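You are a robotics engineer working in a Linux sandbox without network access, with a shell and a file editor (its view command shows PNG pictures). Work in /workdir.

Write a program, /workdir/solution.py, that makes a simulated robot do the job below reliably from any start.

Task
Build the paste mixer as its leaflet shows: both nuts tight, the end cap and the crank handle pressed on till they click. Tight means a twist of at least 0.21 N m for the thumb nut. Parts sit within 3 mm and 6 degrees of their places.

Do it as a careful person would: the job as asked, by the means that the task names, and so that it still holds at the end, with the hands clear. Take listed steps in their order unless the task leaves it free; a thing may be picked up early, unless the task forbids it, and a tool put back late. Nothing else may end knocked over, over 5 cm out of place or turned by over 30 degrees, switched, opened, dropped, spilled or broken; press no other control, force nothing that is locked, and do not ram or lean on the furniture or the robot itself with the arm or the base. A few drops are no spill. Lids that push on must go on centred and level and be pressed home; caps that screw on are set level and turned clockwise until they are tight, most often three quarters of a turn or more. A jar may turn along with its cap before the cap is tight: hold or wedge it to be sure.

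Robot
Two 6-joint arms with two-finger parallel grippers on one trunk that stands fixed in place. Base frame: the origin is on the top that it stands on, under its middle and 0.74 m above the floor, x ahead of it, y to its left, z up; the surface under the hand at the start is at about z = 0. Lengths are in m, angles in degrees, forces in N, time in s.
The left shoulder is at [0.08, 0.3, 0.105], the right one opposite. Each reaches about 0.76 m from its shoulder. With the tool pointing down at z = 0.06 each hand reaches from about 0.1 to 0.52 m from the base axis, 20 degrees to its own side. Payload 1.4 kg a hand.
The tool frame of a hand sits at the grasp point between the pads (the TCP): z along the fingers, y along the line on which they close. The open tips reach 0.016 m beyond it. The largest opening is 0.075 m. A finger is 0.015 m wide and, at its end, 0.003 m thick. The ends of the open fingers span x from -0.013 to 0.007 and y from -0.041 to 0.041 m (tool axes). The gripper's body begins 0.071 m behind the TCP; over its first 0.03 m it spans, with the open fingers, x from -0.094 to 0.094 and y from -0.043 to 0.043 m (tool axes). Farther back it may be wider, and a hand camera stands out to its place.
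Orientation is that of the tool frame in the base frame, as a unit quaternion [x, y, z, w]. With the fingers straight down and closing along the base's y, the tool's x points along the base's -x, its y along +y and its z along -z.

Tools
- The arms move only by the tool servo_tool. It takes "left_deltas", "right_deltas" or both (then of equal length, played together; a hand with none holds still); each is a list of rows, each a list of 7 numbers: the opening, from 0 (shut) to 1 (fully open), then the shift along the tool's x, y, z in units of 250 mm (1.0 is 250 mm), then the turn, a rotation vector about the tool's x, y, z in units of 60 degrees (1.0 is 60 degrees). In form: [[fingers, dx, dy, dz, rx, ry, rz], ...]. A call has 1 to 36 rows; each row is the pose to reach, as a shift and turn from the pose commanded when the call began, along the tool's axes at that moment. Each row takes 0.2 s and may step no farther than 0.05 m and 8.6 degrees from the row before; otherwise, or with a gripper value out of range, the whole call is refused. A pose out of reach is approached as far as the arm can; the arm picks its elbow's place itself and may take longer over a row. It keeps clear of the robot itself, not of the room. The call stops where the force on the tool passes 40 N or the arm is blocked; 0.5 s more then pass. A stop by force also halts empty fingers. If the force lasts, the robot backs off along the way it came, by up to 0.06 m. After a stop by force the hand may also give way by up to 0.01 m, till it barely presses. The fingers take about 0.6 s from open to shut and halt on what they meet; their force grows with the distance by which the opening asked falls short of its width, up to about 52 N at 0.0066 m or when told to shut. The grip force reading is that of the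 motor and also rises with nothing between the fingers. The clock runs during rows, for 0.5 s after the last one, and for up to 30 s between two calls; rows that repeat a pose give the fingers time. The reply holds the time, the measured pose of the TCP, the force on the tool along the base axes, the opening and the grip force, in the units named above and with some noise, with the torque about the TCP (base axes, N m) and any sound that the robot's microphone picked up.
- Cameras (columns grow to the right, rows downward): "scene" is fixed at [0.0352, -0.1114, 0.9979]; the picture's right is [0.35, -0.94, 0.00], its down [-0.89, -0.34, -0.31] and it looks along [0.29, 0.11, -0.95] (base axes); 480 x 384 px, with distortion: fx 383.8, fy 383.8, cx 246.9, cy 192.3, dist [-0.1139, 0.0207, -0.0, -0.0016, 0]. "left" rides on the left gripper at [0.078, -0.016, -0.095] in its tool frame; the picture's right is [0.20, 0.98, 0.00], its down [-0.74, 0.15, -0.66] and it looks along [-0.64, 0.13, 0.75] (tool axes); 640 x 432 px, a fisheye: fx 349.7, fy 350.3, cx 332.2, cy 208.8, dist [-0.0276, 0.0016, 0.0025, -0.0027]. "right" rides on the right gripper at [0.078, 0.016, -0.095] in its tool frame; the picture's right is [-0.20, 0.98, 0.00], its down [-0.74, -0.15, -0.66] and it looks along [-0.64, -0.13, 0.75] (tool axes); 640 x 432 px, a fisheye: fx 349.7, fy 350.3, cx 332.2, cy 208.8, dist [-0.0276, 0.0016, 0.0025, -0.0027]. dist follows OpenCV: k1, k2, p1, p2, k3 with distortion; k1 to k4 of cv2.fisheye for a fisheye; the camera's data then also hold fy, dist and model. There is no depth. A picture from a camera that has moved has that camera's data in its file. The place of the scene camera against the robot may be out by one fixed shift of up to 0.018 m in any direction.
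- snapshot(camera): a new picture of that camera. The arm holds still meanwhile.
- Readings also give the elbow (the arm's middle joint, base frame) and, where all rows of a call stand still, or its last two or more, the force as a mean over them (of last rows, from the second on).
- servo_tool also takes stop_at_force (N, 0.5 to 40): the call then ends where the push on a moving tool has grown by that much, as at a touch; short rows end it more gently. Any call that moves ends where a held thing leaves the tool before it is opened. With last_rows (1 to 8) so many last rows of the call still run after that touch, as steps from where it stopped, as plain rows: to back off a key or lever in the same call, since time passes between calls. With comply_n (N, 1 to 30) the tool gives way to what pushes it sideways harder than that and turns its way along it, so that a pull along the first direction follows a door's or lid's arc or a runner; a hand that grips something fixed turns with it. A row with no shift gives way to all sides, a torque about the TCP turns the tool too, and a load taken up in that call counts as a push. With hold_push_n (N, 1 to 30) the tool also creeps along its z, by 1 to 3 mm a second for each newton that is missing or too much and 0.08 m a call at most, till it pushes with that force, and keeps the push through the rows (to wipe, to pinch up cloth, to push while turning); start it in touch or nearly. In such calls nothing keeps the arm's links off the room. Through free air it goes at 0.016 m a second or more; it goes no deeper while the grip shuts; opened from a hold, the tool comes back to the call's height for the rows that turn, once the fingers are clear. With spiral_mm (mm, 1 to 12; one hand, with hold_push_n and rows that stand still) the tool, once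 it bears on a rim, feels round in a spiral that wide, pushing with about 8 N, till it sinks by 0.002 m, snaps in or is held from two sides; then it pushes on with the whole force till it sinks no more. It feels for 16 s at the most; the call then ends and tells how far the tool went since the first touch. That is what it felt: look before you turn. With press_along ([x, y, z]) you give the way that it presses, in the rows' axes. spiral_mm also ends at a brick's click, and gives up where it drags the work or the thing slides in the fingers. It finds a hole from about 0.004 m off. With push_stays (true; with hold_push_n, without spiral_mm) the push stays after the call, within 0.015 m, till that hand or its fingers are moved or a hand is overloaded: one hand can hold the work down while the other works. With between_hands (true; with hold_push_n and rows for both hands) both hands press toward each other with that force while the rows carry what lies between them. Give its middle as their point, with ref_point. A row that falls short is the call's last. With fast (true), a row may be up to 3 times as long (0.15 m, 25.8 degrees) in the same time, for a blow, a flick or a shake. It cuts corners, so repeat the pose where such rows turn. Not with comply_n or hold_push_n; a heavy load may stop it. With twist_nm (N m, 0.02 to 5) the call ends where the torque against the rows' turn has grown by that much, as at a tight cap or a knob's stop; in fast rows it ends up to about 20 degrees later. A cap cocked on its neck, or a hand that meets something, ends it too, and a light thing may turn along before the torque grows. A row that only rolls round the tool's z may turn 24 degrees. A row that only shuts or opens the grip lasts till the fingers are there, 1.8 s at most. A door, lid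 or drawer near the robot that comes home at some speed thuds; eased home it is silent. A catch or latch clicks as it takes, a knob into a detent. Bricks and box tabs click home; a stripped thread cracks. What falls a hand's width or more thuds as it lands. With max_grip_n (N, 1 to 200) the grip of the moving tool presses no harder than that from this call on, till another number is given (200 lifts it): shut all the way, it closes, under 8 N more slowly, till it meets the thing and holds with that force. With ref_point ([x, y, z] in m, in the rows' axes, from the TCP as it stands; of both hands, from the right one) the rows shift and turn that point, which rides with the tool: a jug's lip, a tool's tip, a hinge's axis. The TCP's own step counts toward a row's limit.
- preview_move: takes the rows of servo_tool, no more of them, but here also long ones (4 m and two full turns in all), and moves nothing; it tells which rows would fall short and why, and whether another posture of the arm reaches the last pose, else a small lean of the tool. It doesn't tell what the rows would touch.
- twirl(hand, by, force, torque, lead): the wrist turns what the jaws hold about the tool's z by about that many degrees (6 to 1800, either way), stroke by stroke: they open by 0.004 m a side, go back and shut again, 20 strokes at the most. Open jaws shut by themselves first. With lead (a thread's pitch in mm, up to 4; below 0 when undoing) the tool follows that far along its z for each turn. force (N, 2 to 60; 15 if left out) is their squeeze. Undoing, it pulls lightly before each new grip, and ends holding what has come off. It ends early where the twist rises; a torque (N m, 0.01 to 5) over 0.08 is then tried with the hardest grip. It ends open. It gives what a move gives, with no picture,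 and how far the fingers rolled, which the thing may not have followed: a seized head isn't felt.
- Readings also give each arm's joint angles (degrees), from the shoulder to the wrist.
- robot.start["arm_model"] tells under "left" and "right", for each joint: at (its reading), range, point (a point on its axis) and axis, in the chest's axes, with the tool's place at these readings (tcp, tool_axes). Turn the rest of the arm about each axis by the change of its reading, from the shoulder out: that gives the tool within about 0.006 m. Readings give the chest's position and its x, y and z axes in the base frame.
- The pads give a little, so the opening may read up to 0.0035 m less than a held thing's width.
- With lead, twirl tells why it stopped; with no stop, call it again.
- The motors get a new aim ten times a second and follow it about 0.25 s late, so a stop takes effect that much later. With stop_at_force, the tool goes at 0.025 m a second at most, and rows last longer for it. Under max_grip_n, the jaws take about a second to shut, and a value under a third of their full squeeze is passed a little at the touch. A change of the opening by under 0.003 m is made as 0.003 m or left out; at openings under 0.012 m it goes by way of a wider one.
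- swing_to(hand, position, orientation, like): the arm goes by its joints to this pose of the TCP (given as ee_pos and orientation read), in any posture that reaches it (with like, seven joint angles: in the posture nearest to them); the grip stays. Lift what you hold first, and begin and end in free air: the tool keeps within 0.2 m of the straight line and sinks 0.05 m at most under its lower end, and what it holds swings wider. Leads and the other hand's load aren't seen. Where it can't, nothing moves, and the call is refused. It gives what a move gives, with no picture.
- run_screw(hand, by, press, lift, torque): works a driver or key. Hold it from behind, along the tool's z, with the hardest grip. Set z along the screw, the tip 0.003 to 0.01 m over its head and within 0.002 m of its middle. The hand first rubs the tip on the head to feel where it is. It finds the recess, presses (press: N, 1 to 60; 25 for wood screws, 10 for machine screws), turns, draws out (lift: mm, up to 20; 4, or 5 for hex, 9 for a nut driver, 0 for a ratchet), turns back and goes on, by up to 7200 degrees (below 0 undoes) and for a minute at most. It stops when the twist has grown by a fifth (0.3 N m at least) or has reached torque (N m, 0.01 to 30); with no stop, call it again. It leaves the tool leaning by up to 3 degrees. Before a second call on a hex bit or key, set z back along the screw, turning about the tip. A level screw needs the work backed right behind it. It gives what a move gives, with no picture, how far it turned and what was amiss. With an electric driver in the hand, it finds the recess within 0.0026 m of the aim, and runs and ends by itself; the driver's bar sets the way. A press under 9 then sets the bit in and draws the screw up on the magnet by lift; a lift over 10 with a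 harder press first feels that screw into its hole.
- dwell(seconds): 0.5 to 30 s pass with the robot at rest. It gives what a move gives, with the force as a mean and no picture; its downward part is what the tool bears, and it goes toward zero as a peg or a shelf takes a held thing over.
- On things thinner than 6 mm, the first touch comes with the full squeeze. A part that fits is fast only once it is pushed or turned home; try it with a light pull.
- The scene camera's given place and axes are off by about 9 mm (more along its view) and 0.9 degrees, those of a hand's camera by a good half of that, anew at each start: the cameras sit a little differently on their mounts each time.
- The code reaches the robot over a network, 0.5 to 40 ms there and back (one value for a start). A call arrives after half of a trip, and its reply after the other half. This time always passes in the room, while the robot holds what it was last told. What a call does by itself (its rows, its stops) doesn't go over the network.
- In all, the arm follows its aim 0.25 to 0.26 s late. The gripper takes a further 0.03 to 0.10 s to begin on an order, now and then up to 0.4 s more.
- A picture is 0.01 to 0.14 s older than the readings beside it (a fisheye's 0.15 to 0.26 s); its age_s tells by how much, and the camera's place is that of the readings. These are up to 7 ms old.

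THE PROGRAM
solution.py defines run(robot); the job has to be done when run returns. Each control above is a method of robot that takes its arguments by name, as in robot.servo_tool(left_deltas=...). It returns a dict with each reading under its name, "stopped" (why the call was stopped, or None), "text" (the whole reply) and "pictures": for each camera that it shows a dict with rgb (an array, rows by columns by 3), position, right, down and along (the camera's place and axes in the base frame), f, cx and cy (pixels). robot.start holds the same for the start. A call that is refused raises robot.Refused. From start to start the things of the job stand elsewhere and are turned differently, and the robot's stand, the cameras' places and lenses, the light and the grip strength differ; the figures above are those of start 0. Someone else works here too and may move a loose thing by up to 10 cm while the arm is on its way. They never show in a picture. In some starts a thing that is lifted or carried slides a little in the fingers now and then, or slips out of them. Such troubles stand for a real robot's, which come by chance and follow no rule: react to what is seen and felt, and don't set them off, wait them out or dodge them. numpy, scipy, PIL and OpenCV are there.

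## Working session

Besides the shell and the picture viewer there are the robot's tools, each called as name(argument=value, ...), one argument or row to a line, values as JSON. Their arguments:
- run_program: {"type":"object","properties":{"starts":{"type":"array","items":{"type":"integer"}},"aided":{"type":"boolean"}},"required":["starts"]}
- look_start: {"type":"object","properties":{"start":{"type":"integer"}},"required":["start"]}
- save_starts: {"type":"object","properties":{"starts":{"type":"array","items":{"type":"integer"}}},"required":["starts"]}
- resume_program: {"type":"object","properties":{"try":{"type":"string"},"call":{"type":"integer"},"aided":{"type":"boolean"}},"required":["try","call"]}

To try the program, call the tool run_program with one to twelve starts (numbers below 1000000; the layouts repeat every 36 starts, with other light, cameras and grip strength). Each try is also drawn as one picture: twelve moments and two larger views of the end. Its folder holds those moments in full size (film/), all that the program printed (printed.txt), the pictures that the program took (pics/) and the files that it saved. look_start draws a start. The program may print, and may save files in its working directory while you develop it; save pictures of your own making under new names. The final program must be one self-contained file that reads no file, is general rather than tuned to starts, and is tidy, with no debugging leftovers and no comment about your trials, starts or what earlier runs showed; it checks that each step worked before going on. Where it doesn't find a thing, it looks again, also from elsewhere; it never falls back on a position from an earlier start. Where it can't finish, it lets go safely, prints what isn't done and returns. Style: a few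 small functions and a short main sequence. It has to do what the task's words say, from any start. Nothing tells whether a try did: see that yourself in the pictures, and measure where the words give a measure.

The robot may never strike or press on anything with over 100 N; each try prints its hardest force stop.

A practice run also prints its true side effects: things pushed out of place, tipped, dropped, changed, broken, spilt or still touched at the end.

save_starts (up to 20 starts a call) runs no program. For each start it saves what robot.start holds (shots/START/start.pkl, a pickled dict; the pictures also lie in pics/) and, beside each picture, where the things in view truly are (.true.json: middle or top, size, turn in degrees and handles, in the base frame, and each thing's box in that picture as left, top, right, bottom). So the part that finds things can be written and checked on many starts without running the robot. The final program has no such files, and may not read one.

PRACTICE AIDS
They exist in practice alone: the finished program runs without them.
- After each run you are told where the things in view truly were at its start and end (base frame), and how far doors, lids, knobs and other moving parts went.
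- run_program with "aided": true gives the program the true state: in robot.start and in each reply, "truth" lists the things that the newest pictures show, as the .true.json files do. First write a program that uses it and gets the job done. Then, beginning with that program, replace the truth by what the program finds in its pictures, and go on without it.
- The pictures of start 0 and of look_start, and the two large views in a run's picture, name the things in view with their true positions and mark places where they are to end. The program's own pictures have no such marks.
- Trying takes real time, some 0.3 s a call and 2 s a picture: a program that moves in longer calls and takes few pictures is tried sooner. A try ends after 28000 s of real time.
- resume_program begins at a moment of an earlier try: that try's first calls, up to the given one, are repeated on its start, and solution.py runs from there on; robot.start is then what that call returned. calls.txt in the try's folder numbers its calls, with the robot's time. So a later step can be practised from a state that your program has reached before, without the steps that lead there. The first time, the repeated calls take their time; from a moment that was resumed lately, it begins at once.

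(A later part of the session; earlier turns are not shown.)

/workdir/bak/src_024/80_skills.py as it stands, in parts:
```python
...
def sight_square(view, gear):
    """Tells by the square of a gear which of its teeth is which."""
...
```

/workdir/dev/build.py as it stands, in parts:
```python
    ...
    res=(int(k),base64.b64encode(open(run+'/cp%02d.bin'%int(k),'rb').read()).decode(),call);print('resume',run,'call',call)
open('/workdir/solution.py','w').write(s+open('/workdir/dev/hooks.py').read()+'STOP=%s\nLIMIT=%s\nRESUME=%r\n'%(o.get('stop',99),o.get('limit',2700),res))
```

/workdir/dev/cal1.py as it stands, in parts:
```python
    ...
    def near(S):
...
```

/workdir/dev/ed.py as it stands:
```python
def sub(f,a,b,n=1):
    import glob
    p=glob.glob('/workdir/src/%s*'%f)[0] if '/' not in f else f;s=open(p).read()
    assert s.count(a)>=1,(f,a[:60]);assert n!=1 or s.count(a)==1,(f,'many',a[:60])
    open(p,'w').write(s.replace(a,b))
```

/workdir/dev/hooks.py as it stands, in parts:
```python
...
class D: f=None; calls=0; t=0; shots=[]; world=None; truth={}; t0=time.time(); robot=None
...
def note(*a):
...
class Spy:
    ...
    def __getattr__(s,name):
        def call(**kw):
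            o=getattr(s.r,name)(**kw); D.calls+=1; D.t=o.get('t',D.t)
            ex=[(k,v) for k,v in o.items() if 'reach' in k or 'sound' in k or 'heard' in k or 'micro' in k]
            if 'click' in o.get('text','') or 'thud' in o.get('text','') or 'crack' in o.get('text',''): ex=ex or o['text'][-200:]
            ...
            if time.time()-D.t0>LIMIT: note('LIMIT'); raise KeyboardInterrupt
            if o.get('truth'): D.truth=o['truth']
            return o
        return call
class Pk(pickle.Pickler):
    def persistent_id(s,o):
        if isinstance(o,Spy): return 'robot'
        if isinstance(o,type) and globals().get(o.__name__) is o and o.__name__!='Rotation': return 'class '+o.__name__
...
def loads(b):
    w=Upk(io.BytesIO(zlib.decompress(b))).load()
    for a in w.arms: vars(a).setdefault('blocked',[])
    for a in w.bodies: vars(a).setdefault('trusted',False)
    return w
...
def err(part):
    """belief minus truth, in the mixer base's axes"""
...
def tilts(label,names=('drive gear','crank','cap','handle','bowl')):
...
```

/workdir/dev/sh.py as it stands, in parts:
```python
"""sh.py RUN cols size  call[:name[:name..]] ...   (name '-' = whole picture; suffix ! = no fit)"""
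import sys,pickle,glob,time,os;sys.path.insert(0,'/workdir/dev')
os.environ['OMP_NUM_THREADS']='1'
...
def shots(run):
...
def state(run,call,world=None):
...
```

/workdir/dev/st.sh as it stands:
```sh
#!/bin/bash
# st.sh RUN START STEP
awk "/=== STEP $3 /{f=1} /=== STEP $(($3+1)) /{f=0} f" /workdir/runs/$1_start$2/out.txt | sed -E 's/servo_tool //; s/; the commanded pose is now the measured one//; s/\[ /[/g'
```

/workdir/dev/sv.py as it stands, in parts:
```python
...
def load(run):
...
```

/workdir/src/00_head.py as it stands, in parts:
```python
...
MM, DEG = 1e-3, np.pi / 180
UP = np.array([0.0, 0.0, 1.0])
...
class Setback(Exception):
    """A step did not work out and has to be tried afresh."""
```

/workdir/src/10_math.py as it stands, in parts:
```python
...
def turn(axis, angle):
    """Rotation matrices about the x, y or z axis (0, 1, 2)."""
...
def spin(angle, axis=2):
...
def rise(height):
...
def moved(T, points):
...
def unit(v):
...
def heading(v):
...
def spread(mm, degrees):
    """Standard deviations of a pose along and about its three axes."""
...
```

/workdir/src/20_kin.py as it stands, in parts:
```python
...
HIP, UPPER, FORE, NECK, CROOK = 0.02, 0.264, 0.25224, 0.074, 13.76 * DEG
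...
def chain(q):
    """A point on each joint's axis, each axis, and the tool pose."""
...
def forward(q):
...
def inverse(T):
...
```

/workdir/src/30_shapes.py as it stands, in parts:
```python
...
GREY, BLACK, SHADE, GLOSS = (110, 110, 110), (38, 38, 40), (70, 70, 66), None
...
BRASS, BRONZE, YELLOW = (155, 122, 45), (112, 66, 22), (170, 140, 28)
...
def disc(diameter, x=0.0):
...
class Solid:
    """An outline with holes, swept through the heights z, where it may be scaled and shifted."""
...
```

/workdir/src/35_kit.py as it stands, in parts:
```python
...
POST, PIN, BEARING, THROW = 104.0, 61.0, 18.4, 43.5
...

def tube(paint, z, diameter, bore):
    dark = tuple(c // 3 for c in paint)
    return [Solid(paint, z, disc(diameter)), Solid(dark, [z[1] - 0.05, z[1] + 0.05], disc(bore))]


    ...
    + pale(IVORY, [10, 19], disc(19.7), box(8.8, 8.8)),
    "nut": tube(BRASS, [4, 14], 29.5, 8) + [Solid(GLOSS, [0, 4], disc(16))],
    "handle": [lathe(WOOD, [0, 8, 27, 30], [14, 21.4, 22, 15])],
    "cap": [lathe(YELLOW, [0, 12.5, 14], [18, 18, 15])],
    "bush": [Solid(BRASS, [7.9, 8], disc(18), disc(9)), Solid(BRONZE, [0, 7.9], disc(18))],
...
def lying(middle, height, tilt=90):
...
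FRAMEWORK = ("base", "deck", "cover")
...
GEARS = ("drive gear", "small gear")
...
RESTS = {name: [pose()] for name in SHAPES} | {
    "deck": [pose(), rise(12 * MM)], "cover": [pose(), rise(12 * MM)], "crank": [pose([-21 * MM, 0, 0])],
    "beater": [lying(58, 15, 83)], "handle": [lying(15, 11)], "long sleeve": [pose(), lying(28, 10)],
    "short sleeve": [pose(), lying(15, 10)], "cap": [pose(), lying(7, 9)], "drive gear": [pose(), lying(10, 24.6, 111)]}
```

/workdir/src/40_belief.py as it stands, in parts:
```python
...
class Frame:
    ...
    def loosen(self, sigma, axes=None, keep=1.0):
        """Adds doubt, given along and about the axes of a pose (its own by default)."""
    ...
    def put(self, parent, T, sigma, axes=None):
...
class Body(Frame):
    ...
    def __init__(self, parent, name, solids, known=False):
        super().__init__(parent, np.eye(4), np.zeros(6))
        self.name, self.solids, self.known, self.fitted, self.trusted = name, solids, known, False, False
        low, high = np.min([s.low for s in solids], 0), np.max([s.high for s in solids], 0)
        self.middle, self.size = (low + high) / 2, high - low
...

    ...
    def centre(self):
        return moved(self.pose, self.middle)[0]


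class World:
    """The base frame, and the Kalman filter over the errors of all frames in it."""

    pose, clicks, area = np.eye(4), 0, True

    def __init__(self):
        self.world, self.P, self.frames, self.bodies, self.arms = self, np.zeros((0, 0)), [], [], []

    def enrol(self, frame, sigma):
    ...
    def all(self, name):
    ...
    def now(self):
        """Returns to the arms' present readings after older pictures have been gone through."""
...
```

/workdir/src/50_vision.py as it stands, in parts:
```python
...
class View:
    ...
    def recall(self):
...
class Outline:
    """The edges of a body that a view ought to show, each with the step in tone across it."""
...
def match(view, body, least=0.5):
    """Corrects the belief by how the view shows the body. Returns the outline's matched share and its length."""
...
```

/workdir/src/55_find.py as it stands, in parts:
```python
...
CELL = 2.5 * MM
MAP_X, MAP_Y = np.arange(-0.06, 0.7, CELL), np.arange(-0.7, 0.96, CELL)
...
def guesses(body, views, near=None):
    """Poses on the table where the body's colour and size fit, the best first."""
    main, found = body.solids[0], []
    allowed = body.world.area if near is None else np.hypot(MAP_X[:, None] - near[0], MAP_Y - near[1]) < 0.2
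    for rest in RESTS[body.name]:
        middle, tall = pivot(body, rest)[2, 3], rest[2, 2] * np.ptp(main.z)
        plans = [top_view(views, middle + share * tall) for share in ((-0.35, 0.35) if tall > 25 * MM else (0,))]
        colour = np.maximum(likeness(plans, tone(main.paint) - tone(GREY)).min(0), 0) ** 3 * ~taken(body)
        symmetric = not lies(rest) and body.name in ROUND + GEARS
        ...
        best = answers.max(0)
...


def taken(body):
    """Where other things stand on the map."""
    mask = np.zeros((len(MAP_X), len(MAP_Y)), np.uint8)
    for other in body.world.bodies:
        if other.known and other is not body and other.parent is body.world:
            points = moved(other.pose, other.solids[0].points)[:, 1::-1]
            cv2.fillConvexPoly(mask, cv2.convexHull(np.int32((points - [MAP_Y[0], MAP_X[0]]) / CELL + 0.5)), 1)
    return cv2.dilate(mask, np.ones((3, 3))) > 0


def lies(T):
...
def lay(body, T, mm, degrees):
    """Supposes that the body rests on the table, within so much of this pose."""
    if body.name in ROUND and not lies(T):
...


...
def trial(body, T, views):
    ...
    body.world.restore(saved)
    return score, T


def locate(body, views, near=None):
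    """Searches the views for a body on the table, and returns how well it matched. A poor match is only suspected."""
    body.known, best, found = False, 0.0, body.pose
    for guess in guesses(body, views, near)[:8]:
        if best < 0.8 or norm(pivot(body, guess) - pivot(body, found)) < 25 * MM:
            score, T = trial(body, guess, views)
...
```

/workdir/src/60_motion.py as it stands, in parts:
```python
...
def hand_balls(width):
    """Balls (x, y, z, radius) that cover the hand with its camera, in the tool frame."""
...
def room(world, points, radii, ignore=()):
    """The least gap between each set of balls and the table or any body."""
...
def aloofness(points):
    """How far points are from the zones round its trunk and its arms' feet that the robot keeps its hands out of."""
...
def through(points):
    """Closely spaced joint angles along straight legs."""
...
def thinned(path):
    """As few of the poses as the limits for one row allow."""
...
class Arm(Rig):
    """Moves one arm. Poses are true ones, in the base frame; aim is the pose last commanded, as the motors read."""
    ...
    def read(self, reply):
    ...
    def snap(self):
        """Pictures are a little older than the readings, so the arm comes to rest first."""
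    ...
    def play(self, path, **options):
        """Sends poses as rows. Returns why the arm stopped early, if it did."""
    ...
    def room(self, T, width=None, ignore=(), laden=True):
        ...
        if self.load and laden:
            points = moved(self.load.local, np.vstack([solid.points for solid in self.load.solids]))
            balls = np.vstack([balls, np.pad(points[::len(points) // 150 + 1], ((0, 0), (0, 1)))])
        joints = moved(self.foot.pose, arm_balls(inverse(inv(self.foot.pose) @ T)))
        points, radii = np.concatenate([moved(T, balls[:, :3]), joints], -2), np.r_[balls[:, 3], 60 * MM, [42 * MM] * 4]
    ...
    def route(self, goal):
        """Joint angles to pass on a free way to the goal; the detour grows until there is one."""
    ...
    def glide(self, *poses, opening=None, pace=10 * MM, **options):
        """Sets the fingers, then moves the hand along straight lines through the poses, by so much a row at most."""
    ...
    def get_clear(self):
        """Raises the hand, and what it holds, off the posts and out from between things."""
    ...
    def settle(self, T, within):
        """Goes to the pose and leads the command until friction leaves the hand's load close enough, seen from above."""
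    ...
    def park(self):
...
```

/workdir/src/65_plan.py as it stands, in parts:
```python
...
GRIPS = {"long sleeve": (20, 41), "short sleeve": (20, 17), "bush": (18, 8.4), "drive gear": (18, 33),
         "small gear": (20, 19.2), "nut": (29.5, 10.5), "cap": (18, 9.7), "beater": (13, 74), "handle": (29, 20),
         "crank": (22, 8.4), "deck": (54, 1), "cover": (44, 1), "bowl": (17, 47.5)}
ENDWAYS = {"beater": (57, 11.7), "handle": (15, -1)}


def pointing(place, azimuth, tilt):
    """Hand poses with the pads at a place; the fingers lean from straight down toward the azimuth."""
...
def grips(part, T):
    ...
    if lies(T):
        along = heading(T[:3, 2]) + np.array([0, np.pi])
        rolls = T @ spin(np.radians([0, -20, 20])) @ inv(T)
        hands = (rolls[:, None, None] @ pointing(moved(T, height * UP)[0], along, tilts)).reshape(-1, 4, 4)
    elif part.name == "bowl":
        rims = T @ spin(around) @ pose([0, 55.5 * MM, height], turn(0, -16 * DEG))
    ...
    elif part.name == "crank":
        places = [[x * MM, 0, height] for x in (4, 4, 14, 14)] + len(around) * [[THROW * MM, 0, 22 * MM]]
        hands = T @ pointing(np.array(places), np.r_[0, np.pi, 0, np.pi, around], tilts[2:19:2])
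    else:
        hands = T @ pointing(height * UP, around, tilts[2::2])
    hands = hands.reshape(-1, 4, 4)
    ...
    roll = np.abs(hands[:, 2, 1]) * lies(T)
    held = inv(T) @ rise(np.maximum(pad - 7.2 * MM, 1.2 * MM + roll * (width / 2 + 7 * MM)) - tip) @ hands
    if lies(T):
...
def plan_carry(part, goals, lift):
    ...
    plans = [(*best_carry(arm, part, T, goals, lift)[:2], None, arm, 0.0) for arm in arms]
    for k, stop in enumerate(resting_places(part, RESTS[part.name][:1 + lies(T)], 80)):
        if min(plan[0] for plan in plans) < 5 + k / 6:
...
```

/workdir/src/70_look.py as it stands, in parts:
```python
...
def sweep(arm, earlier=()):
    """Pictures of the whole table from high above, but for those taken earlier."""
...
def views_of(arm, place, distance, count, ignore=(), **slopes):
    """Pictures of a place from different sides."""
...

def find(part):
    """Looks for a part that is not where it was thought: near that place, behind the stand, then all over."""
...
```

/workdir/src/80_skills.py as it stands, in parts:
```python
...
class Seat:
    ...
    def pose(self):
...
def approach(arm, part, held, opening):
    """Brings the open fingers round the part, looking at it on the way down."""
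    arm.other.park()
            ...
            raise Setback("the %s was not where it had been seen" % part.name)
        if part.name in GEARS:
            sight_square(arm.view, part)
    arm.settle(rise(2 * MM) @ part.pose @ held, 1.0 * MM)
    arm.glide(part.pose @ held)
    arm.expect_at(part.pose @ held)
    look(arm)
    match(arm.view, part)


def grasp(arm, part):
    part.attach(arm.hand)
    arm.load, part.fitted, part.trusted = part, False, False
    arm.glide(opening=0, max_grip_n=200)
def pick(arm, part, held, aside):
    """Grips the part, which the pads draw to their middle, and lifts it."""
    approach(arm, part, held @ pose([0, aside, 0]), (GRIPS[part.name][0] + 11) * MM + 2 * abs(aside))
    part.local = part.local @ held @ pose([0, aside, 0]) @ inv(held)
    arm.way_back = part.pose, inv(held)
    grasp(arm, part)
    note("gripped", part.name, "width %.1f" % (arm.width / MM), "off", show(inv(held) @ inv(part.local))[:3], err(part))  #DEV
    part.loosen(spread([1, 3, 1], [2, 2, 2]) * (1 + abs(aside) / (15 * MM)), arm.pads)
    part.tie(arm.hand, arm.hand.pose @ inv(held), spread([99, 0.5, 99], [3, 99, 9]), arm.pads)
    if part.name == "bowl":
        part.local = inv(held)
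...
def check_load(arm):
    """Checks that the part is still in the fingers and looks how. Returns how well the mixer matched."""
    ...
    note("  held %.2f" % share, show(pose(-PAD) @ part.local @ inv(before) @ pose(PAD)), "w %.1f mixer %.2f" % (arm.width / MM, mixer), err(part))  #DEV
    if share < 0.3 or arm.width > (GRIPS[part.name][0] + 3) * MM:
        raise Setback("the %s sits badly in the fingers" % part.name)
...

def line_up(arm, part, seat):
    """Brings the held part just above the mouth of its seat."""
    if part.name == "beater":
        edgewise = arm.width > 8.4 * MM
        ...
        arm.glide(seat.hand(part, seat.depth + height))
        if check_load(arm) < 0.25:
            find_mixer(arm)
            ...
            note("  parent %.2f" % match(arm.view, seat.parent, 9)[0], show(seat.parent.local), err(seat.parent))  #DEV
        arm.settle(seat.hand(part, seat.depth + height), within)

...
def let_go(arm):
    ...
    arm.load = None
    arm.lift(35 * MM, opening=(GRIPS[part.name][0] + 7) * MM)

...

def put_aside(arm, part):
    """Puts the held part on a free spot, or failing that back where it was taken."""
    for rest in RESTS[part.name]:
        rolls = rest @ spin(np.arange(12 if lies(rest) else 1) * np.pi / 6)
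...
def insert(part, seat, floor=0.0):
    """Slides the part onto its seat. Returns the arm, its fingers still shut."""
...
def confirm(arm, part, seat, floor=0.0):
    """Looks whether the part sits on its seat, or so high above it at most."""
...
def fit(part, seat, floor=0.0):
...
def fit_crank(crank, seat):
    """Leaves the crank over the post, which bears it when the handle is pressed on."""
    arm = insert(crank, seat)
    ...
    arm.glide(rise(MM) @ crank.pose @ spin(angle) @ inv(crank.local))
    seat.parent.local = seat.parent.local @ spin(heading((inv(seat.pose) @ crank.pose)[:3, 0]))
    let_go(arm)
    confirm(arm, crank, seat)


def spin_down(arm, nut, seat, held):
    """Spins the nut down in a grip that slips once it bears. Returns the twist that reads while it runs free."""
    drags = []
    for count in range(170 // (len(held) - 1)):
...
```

```bash
cd /workdir && cat > /tmp/a.py <<'E'
import sys;sys.path.insert(0,'/workdir/dev')
from sh import *
r='/workdir/runs/031_start90';out=[]
for k in sorted(shots(r)):
    if 540<k:
        w,v=state(r,k);b=w.all('bowl')[0];base=w.all('base')[0]
        eye=moved(inv(base.pose),v.recall()[:3,3])[0]
        if match(v,base)[0]>.5:
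            b.put(base,base.pose@rise(.016),spread([3,3,.01],.01));o=Outline(v,b);D6=np.diag(spread([3,3,.01],.01)**2);s=o.fit(D6)
            if s>.45:
                C=inv(inv(D6)+o.information)
                if C[1,1]**.5<.25*MM:out.append('%d:%.1f'%(k,o.twist[1]/MM))
print(' '.join(out))
E
python3 /tmp/a.py; grep -E "jolt base" runs/031_start90/out.txt | tr '\n' ' '; grep -E " press " runs/031_start90/out.txt | cut -c1-70 | awk 'NR%2==0'
```

```text
959:-2.7 963:-2.7 979:-2.9 999:-2.9 1003:-3.2
[1018] press 3 [-0.2 -0.4 -0.4] [-3.1, 0.2, -0.1] [(0.148, -89.0, 2)]
[1020] press 9 [-0.4 0.1 -1.3] [-0.8, 1.1, 5.3] [(0.148, -89.0, 2)]
[1022] press 15 [-0.6 0.6 -2.1] [-0.1, -0.4, 11.2] [(0.148, -89.0, 2)]
[1024] press 21 [-0.9 0.1 -2.9] [0.9, 0.6, 16.7] [(0.148, -89.0, 2)]
[1090] press left cost 0.9 tilt 15 [ 0. 4.2 3.9 4.7 -0.6 0.1]
[1097] press 6 [-3.1 1. -3.5] [-0.9, -0.1, 3.3] [(0.148, -86.0, 5)]
[1099] press 12 [-4.6 1.1 -4.5] [1.7, -0.2, 11.4] [(0.148, -86.0, 6)]
[1101] press 18 [-6.5 1.7 -5.6] [-1.5, -0.7, 12.0] [(0.148, -86.0, 7)]
[1103] press 24 [-9.2 1.8 -6.4] [-0.1, -0.9, 19.5] [(0.148, -86.0, 9)]
```

```bash
cd /workdir && dev/st.sh 031 90 13 | cut -c1-130 | head -7; python3 dev/near.py 031 90 bowl 30 | tr ' ' '\n' | awk -F'[lr]:' '$1>765' | tr '\n' ' '; python3 dev/mv.py 031 3 280 90:765:o 90:777:o 90:853:o 90:860:o 90:938:o 90:959:o
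```

```text
[765] === STEP 13 nut t 774 real 1040 cpu 60
[765] plan nut left cost 1.3 2 tilt 11 aside 0
[769] seen 1.00
[772] seen 1.00
[778] gripped nut width 28.9 off [0.5 -0.1 -0.5] | err [-20.8 275.1 0.1] tilt 0/0
[781] held 0.97 [0.2 0.2 -0.2 -0.1 -0.9 -0. ] w 28.9 mixer 1.00 | err [-21.8 273. 33.4] tilt 0/0
[785] held 0.97 [0.1 -0. -0. 0. -0.1 -0. ] w 28.9 mixer 0.91 | err [-192. 127.6 135.8] tilt 0/0
773l:25(h14) 774l:24(h14) 775l:21(h14) 778l:21(h14) 
```

View /workdir/view/m.png

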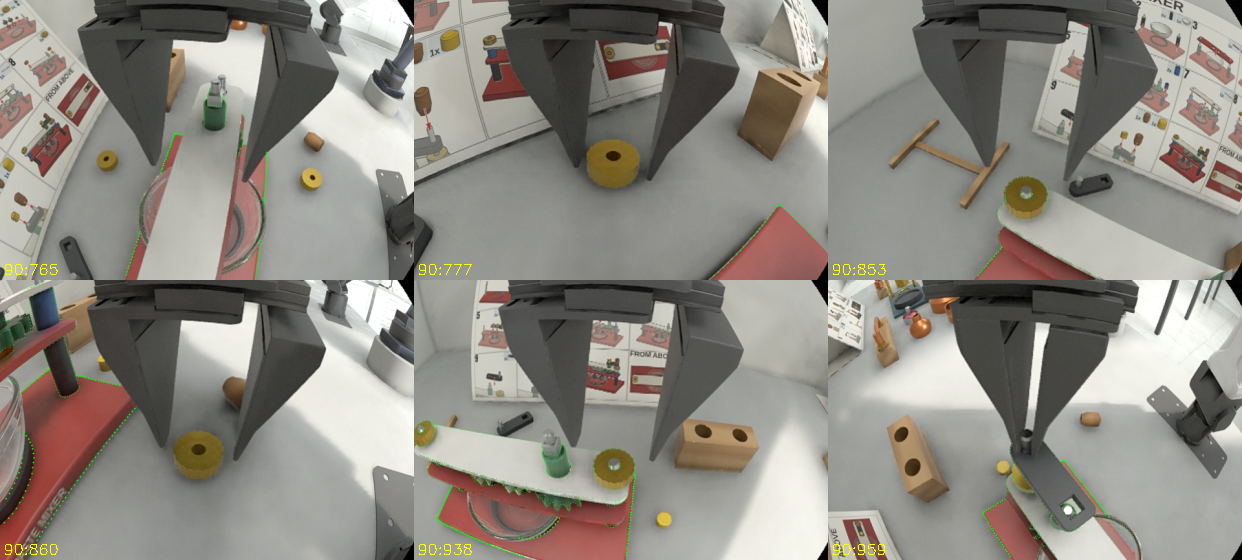

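```bash
cd /workdir && cat > /tmp/a.py <<'E'
import sys,re;sys.path.insert(0,'/workdir/dev')
from sh import *
root=pose([.06,.3,.105]);B=hand_balls(.0315)
def parts(q):
    points, _, tool = chain(q)
    balls = np.array([[86, 0, -103, 35], [-6, 0, -84, 50], [-78, 0, -84, 45], [0, 0, 0, 25]]) * MM
    hand, upper = moved(tool, balls[:, :3]) - points[..., 1:2, :], unit(points[..., 2:3, :] - points[..., 1:2, :])
    beside = hand - upper * np.clip(np.sum(hand * upper, -1, keepdims=True), 0, UPPER)
    al=(aloofness(moved(root@forward(q),B[:,:3]))-B[:,3])
    return (norm(beside, axis=-1)-balls[:,3])/MM,(norm(hand, axis=-1)-balls[:,3])/MM,al.min()/MM,al.argmin(),moved(root@forward(q),B[al.argmin(),:3])/MM
for p in pickle.load(open('/workdir/runs/031_start90/plays.pkl','rb')):
    if p[0] in (568,610):print(p[3]/DEG,*parts(p[3]),re.findall('row \d+ \(.*',p[-1]))
E
python3 /tmp/a.py; python3 dev/pl.py 031 53:535-538 | cut -c1-200; for s in 74:8 78:9 73:7; do dev/st.sh 031 ${s%:*} ${s#*:} | grep -B4 SETB | cut -c1-150; done; python3 dev/mv.py 031 4 250 74:606:c 74:610:small_gear 78:606:c 78:610:small_gear 53:535:o 53:538:o
```

```text
[  3.88 -19.56 138.5   50.68   3.2   18.14] [ 38.06  99.58 173.3  144.03] [ 38.1   99.58 173.3  144.03] -3.114356231574255 14 [[132.61 330.6  130.18]] ["row 8 (row 8: the arm would meet the robot's body; short by 0.002 m and 4.0 degrees)"]
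[-77.21  -5.78 124.29  56.43  -5.29 -79.84] [208.88 179.43 198.74 212.04] [210.37 180.   199.79 212.04] 34.560062176264616 23 [[84.62 30.73 46.25]] ["row 4 (row 4: the arm would meet the robot's body; short by 0.002 m and 6.0 degrees)"]
53:535-538
537 l [-8 29 86 47 -4 3] lag [-1.1 0.7 0.4 -1.1 2. -5.1] 19.0mm z43 F [6.4 6. 5.7] fold 178 
538 l [-8 29 86 48 -5 4] lag [-0. -0.1 -0.5 0.2 0.4 -0.4] 3.5mm z46 F [-6.4 1.6 -1.2] fold 176 
[601] seen 0.37
[601] square ['0.45', '0.11', '0.11']
[607] gripped small gear width 18.5 off [-1.3 -0.6 -1.1] | err [0.7 0.7 -0.7] tilt 0/0 dyaw -0
[610] held 0.20 [0. -0. -0. -0. -0. -0.] w 18.5 mixer 1.00 | err [1.2 0.7 0.3] tilt 1/0 dyaw 1
[610] SETBACK the small gear sits badly in the fingers
[602] seen 0.73
[602] square ['0.64', '0.11', '0.18']
[607] gripped small gear width 18.7 off [0.7 0.3 -0.5] | err [1.5 0.1 0.9] tilt 0/0 dyaw 1
[610] held 0.18 [-0. 0. 0. 0. -0. -0.] w 18.7 mixer 0.99 | err [1.4 0.5 1.5] tilt 0/1 dyaw 1
[610] SETBACK the small gear sits badly in the fingers
[421] === STEP 7 drive gear t 459 real 594 cpu 39
[421] plan drive gear right cost 0.8 2 tilt 28 aside 0
[425] seen 0.88
[425] square ['0.13', '0.06', '0.13', '0.29'] CHANGED
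[425] SETBACK the arm does not reach so far/tmp/a.py:12: SyntaxWarning: invalid escape sequence '\d'
  if p[0] in (568,610):print(p[3]/DEG,*parts(p[3]),re.findall('row \d+ \(.*',p[-1]))
```

View /workdir/view/m.png

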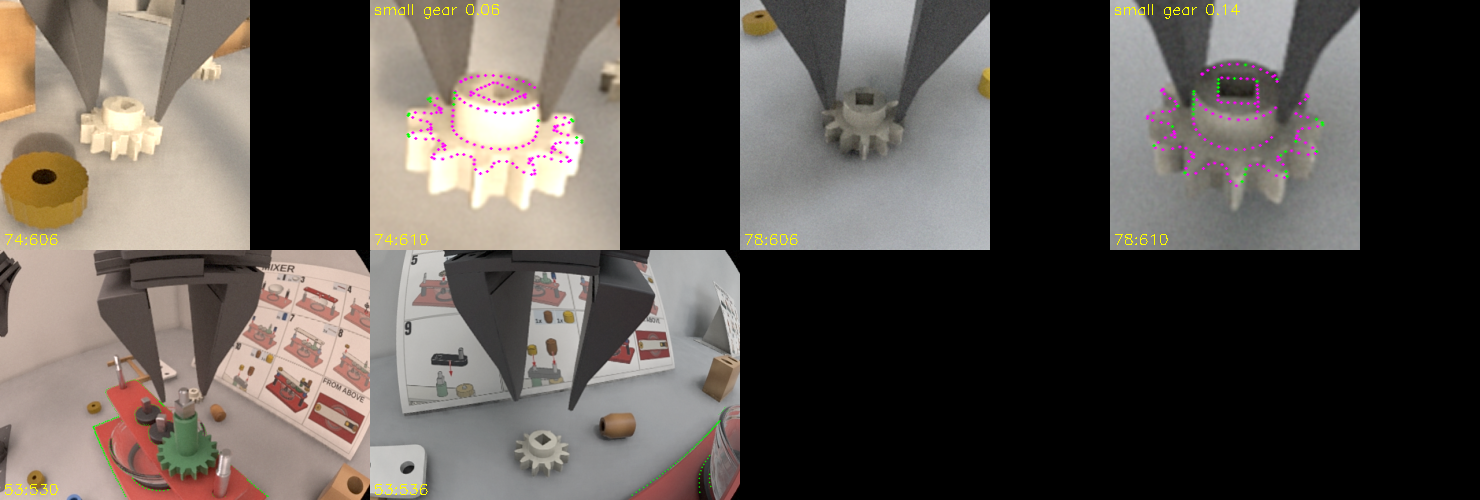

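```bash
cd /workdir && python3 - <<'E'
import sys;sys.path.insert(0,'dev')
from ed import sub
# kit
sub('35','''def tube(paint, z, diameter, bore):
    dark = tuple(c // 3 for c in paint)
    return [Solid(paint, z, disc(diameter)), Solid(dark, [z[1] - 0.05, z[1] + 0.05], disc(bore))]
''','''def hole(paint, z, diameter):
    return Solid(tuple(c // 3 for c in paint), [z - 0.05, z + 0.05], disc(diameter))


def tube(paint, z, diameter, bore):
    return [Solid(paint, z, disc(diameter)), hole(paint, z[1], bore)]
''')
sub('35','[Solid(GLOSS, [0, 4], disc(16))]','[Solid(GLOSS, [0, 4], disc(16)), hole(BRASS, 0, 8)]')
sub('35','[18, 18, 15])],','[18, 18, 15]), hole(YELLOW, 0, 8)],')
sub('35','''lying(10, 24.6, 111)]}
''','''lying(10, 24.6, 111)]}
FALLS = {"nut": [lying(9, 14.7), lying(14, 0, 180)], "cap": [lying(14, 0, 180)], "bush": [lying(4, 9)], "handle": [pose()],
         "crank": [pose(np.array([-21, 5 * side, 11]) * MM, turn(0, side * np.pi / 2)) for side in (1, -1)]}
''')
sub('40','''        self.name, self.solids, self.known, self.fitted, self.trusted = name, solids, known, False, False
''','''        self.name, self.solids, self.known = name, solids, known
        self.fitted = self.trusted = self.handled = False
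''')
sub('40','''        return moved(self.pose, self.middle)[0]
''','''        return moved(self.pose, self.middle)[0]

    @property
    def points(self):
        points = np.vstack([solid.points for solid in self.solids])
        return points[::len(points) // 150 + 1]

    @property
    def rests(self):
        return RESTS[self.name] + FALLS.get(self.name, []) * self.handled
''')
sub('60','''            points = moved(self.load.local, np.vstack([solid.points for solid in self.load.solids]))
            balls = np.vstack([balls, np.pad(points[::len(points) // 150 + 1], ((0, 0), (0, 1)))])
''','''            balls = np.vstack([balls, np.pad(moved(self.load.local, self.load.points), ((0, 0), (0, 1)))])
''')
# finding
sub('55','''    """Poses on the table where the body's colour and size fit, the best first."""
    main, found = body.solids[0], []
    allowed = body.world.area if near is None else np.hypot(MAP_X[:, None] - near[0], MAP_Y - near[1]) < 0.2
    for rest in RESTS[body.name]:
''','''    """Poses at rest where the body's colour and size fit, the best first."""
    main, found = body.solids[0], []
    allowed = body.world.area if near is None else np.hypot(MAP_X[:, None] - near[0], MAP_Y - near[1]) < 0.2
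    for rest, floor in ((rise(height) @ rest, floor) for height, floor in floors(body) for rest in body.rests):
''')
sub('55',"** 3 * ~taken(body)","** 3 * floor")
sub('55','''def taken(body):
    """Where other things stand on the map."""
    mask = np.zeros((len(MAP_X), len(MAP_Y)), np.uint8)
    for other in body.world.bodies:
        if other.known and other is not body and other.parent is body.world:
            points = moved(other.pose, other.solids[0].points)[:, 1::-1]
            cv2.fillConvexPoly(mask, cv2.convexHull(np.int32((points - [MAP_Y[0], MAP_X[0]]) / CELL + 0.5)), 1)
    return cv2.dilate(mask, np.ones((3, 3))) > 0
''','''def plot(bodies):
    """Where the bodies are on the map."""
    mask = np.zeros((len(MAP_X), len(MAP_Y)), np.uint8)
    for body in bodies:
        points = moved(body.pose, body.solids[0].points)[:, 1::-1]
        cv2.fillConvexPoly(mask, cv2.convexHull(np.int32((points - [MAP_Y[0], MAP_X[0]]) / CELL + 0.5)), 1)
    return cv2.dilate(mask, np.ones((3, 3))) > 0


def taken(body):
    return plot(other for other in body.world.bodies if other.known and other is not body and other.parent is body.world)


def floors(body):
    """The heights at which the body may rest, and where: on the table or, if it can have fallen, on the mixer."""
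    plates = [plate for plate in body.world.bodies if plate.name in FRAMEWORK and plate.fitted and body.handled]
    return [(0.0, ~taken(body))] + [(plate.pose[2, 3] + plate.solids[0].high[2], plot([plate])) for plate in plates]


def overlaps(body, T):
    """Whether the body would be inside another one at this pose."""
    vague = body.world.all("obstacle") + body.world.all("leaflet")
    return room(body.world, moved(T, body.points), 0, [body, *vague]) < -5 * MM
''')
sub('55','''    return score, T


def locate''','''    return score * (body.name in FRAMEWORK or not overlaps(body, T)), T


def locate''')
sub('55','''a body on the table, and returns''','''a loose body, and returns''')
sub('55',"    for guess in guesses(body, views, near)[:8]:\n","    for guess in [T for T in guesses(body, views, near)[:60] if not overlaps(body, T)][:8 + 8 * body.handled]:\n")
sub('55',"Supposes that the body rests on the table, within so much of this pose.","Supposes that the body is at rest within so much of this pose.")
sub('65','''        along = heading(T[:3, 2]) + np.array([0, np.pi])
        rolls = T @ spin(np.radians([0, -20, 20])) @ inv(T)
        hands = (rolls[:, None, None] @ pointing(moved(T, height * UP)[0], along, tilts)).reshape(-1, 4, 4)
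''','''        spot = T @ pose(CRANK_PIN if part.name == "crank" else height * UP)
        rolls = spot @ spin(np.radians([0, -20, 20])) @ inv(spot)
        hands = rolls[:, None, None] @ pointing(spot[:3, 3], heading(T[:3, 2]) + np.array([0, np.pi]), tilts)
''')
sub('65',"len(around) * [[THROW * MM, 0, 22 * MM]]","len(around) * [CRANK_PIN]")
sub('65','''ENDWAYS = {"beater": (57, 11.7), "handle": (15, -1)}
''','''ENDWAYS = {"beater": (57, 11.7), "handle": (15, -1)}
CRANK_PIN = np.array([THROW, 0, 22]) * MM
''')
sub('65',"hands = T @ pointing(height * UP, around, tilts[2::2])","hands = pointing(moved(T, height * UP)[0], around, tilts[2::2])")
sub('65','''    held = inv(T) @ rise(np.maximum(pad - 7.2 * MM, 1.2 * MM + roll''','''    lowest = moved(T, part.points)[:, 2].min()
    floor = lowest * (lowest > 13 * MM and part.name not in FRAMEWORK)
    held = inv(T) @ rise(np.maximum(pad - 7.2 * MM, floor + 1.2 * MM + roll''')
sub('65',"RESTS[part.name][:1 + lies(T)]","part.rests[:1 + (T[2, 2] < 0.7)]")
sub('70',open('src/70_look.py').read().split('def find(part):')[1],'''
    """Looks for a part that is not where it was thought: near that place, behind the stand, on the mixer, all over."""
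    world, before = part.world, part.centre
    places = [before * [1, 1, 0] + 20 * MM * UP] if norm(before[:2]) > 50 * MM else []
    places += [stand.centre + [0.07, 0, 0] for stand in world.all("stand") if stand.known]
    places += [base.centre * [1, 1, 2] for base in world.all("base") if part.handled]
    part.known = part.fitted = False
    if not any(look_for(part, place, 0.26) for place in places):
        locate(part, [view for arm in world.arms for view in sweep(arm)])
        world.now()
    if not part.known or part.handled and not look_for(part, part.centre, 0.19):
        raise Setback("the %s is nowhere to be seen" % part.name)
    part.trusted = norm(part.centre - before) < 6 * MM
''')
sub('70','def find(part):','''def look_for(part, place, distance):
    arm = part.world.arms[int(place[1] < 0)]
    arm.other.park()
    views = views_of(arm, place, distance, 3, [part], steepest=20 if part.known else 10, flattest=45)
    if views:
        locate(part, views, place)
        part.world.now()
    return part.known


def find(part):''')
# skills
sub('80','''looking at it on the way down."""''','''looking at it on the way down. Returns the grip."""''')
sub('80','''        if part.name in GEARS:
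            sight_square(arm.view, part)
    arm.settle''','''        if part.name in GEARS:
            T = part.pose @ held
            sight_square(arm.view, part)
            held = inv(part.pose) @ T
    arm.settle''')
sub('80','''    match(arm.view, part)


def grasp''','''    match(arm.view, part)
    return held


def grasp''')
sub('80',"arm.load, part.fitted, part.trusted = part, False, False","arm.load, part.handled, part.fitted, part.trusted = part, True, False, False")
sub('80','''    approach(arm, part, held @ pose([0, aside, 0]), (GRIPS[part.name][0] + 11) * MM + 2 * abs(aside))
    part.local = part.local @ held @ pose([0, aside, 0]) @ inv(held)
''','''    width, shift = GRIPS[part.name][0] * MM, pose([0, aside, 0])
    held = approach(arm, part, held @ shift, width + 11 * MM + 2 * abs(aside)) @ inv(shift)
    part.local = part.local @ held @ shift @ inv(held)
''')
sub('80','''    part.loosen(spread([1, 3, 1], [2, 2, 2])''','''    if arm.width > width + 5 * MM:
        let_go(arm)
        find(part)
        raise Setback("the fingers met something wider than the " + part.name)
    part.loosen(spread([1, 3, 1], [2, 2, 2])''')
sub('80',"opening=(GRIPS[part.name][0] + 7) * MM)","opening=max(GRIPS[part.name][0] * MM, arm.width) + 7 * MM)")
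sub('80',"if share < 0.3 or arm.width",'if share < (0.1 if part.name == "small gear" else 0.3) or arm.width')
s=open('src/80_skills.py').read()
a=s.index('        if check_load(arm) < 0.25:');b=s.index('        arm.settle(seat.hand(part, seat.depth + height), within)')
body=''.join(l[4:] for l in s[a:b].splitlines(True))
sub('80',s[a:b],'        sight_seat(arm, seat)\n')
sub('80','def line_up(','def sight_seat(arm, seat):\n    """Looks at the held part and at what it goes on."""\n'+body+'\n\ndef line_up(')
sub('80','''arm.pads)
            check_load(arm)
''','''arm.pads)
            sight_seat(arm, seat)
''')
sub('80','''which bears it when the handle is pressed on."""''','''which bears it when the handle is pressed on. It droops within its play."""''')
sub('80','''@ crank.pose)[:3, 0]))
    let_go(arm)
    confirm(arm, crank, seat)
''','''@ crank.pose)[:3, 0]))
    let_go(arm)
    for frame in (seat.parent, seat):
        frame.local = frame.local @ spin(2 * DEG, 1)
    crank.put(seat.parent, seat.pose, spread(0.5, 1))
    confirm(arm, crank, seat)
    crank.loosen(spread([0.6, 0.6, 0.2], [1, 1.5, 2]))
''')
sub('90','''            put_aside(arm, part)
''','''            put_aside(arm, part)
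            find(part)
''')
sub('dev/hooks.py',"vars(a).setdefault('trusted',False)","vars(a).setdefault('trusted',False); vars(a).setdefault('handled',False)")
sub('dev/hooks.py',"            if o.get('truth'): D.truth=o['truth']\n","""            if o.get('truth'):
                D.truth=o['truth'];ts={t['name']:t for t in D.truth}
                if 'mixer base' in ts and 'mixer bowl' in ts:
                    b,c=ts['mixer base'],ts['mixer bowl'];v=np.r_[(np.array(c['centre'])-b['centre'])[:2]/MM,c['yaw']/2,np.array(b['centre'][:2])/MM]
                    if norm(v[:2])<9 and c['centre'][2]<.042 and np.abs(v-getattr(D,'bowl',0)).max()>.9: D.bowl=v;note('  BOWL',v[:2],c['yaw'],v[3:],b['yaw'],b['tilt'])
""")
E
grep -n "FALLS" -A1 src/35_kit.py | head -3; grep -n "def fit_crank" -A14 src/80_skills.py
```

```text
72:FALLS = {"nut": [lying(9, 14.7), lying(14, 0, 180)], "cap": [lying(14, 0, 180)], "bush": [lying(4, 9)], "handle": [pose()],
73-         "crank": [pose(np.array([-21, 5 * side, 11]) * MM, turn(0, side * np.pi / 2)) for side in (1, -1)]}
290:def fit_crank(crank, seat):
291-    """Leaves the crank over the post, which bears it when the handle is pressed on. It droops within its play."""
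292-    arm = insert(crank, seat)
293-    angle = heading((inv(crank.pose) @ crank.world.all("base")[0].pose)[:3, 0])
294-    arm.glide(rise(MM) @ crank.pose @ spin(angle) @ inv(crank.local))
295-    seat.parent.local = seat.parent.local @ spin(heading((inv(seat.pose) @ crank.pose)[:3, 0]))
296-    let_go(arm)
297-    for frame in (seat.parent, seat):
298-        frame.local = frame.local @ spin(2 * DEG, 1)
299-    crank.put(seat.parent, seat.pose, spread(0.5, 1))
300-    confirm(arm, crank, seat)
301-    crank.loosen(spread([0.6, 0.6, 0.2], [1, 1.5, 2]))
302-
303-
304-def spin_down(arm, nut, seat, held):
```

```bash
cd /workdir && python3 - <<'E'
import sys;sys.path.insert(0,'dev')
from ed import sub
sub('80','''    for frame in (seat.parent, seat):
        frame.local = frame.local @ spin(2 * DEG, 1)
    crank.put(seat.parent, seat.pose, spread(0.5, 1))
    confirm(arm, crank, seat)
''','''    confirm(arm, crank, seat)
    for body in (seat.parent, crank):
        body.local = body.local @ spin(2 * DEG, 1)
''')
sub('55',"moved(T, body.points), 0,","moved(T, body.solids[0].points[::7]), 0,")
sub('55',"score * (body.name in FRAMEWORK or not overlaps(body, T)), T","0.0 if overlaps(body, T) else score, T")
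E
cat > dev/e10.py <<'E'
_tr=Arm.travel;D.done=set();D.rng=None
WHICH={'nut':.5,'crank':.6,'cap':.6,'handle':.5}
def _t(s,goal):
    if D.rng is None:D.rng=np.random.default_rng(int(abs(s.robot.start['left_ee_pos'][0])*1e4+abs(s.robot.start['right_ee_pos'][2])*1e7))
    if s.load and s.load not in D.done and traceback.extract_stack()[-2].name=='line_up':
        D.done.add(s.load)
        if D.rng.random()<WHICH.get(s.load.name,0):
            s.get_clear();way=s.route(goal)
            if way:
                p=through([inverse(s.aim),*way]);f=D.rng.uniform(.2,.95);s.play(thinned(forward(p[:max(2,int(len(p)*f))])))
                s.glide(opening=s.width+12*MM);s.glide(opening=0);s.snap();note('  !! TESTDROP',s.load.name,'at',moved(inv(s.world.all('base')[0].pose),s.load.centre)[0]/MM);raise Setback('slip')
    _tr(s,goal)
Arm.travel=_t
_f=find
def find(part):
    try:_f(part)
    finally:note('  FOUND',part.name,part.known,moved(inv(part.world.all('base')[0].pose),part.centre)[0]/MM,err(part))
_ps=persist
def persist(a,*b,tries=5):return _ps(a,*b,tries=tries)
E
timeout 500 python3 dev/sv.py 59 2>&1 | tail -3 | cut -c1-300; python3 dev/build.py limit=4800 extra=dev/e10.py && python3 -c "import solution"
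```

```text
59 25s [('small gear', 0.71)] [1.0, 0.97, 0.87, 0.8] []Traceback (most recent call last):
  File "<string>", line 1, in <module>
    import solution
  File "/workdir/solution.py", line 1941, in <module>
    _tr=Arm.travel;D.done=set();D.rng=None
                   ^
NameError: name 'D' is not defined
```

```bash
cd /workdir && sed -i 's/^_tr=Arm.travel;D.done=set();D.rng=None/_tr=Arm.travel\nclass X:done=set();rng=None/; s/D\.done/X.done/g; s/D\.rng/X.rng/g' dev/e10.py && (timeout 500 python3 dev/sv.py 49 53 72 73 74 > /tmp/s1 2>&1 &) ; timeout 500 python3 dev/sv.py 75 76 77 78 79 90 2>&1 | cut -c1-200; cat /tmp/s1 | cut -c1-200; python3 dev/build.py limit=4800 extra=dev/e10.py && python3 -c "import solution"
```

```text
75 26s [('drive gear', 0.78)] [0.98, 0.92, 0.82, 0.82] []
76 26s [] [1.0, 0.84, 0.84, 1.0] []
77 25s [] [0.83, 0.94, 0.94, 0.83] []
78 27s [] [1.0, 0.99, 0.88, 0.8] []
79 27s [('beater', 0.75)] [1.0, 0.98, 0.99, 1.0] []
90 26s [('small gear', 0.78)] [0.98, 1.04, 0.85, 0.94] []
49 27s [] [0.96, 1.1, 0.85, 0.88] []
53 26s [] [1.0, 1.08, 1.07, 1.0] []
72 27s [] [0.99, 0.92, 0.88, 0.73] []
73 26s [] [1.0, 1.0, 1.0, 1.0] []
74 28s [('stand', 0.78), ('drive gear', 0.73), ('small gear', 0.66), ('small gear', 0.65), ('nut', 0.79)] [0.81, 0.77, 0.83, 0.83] []
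```

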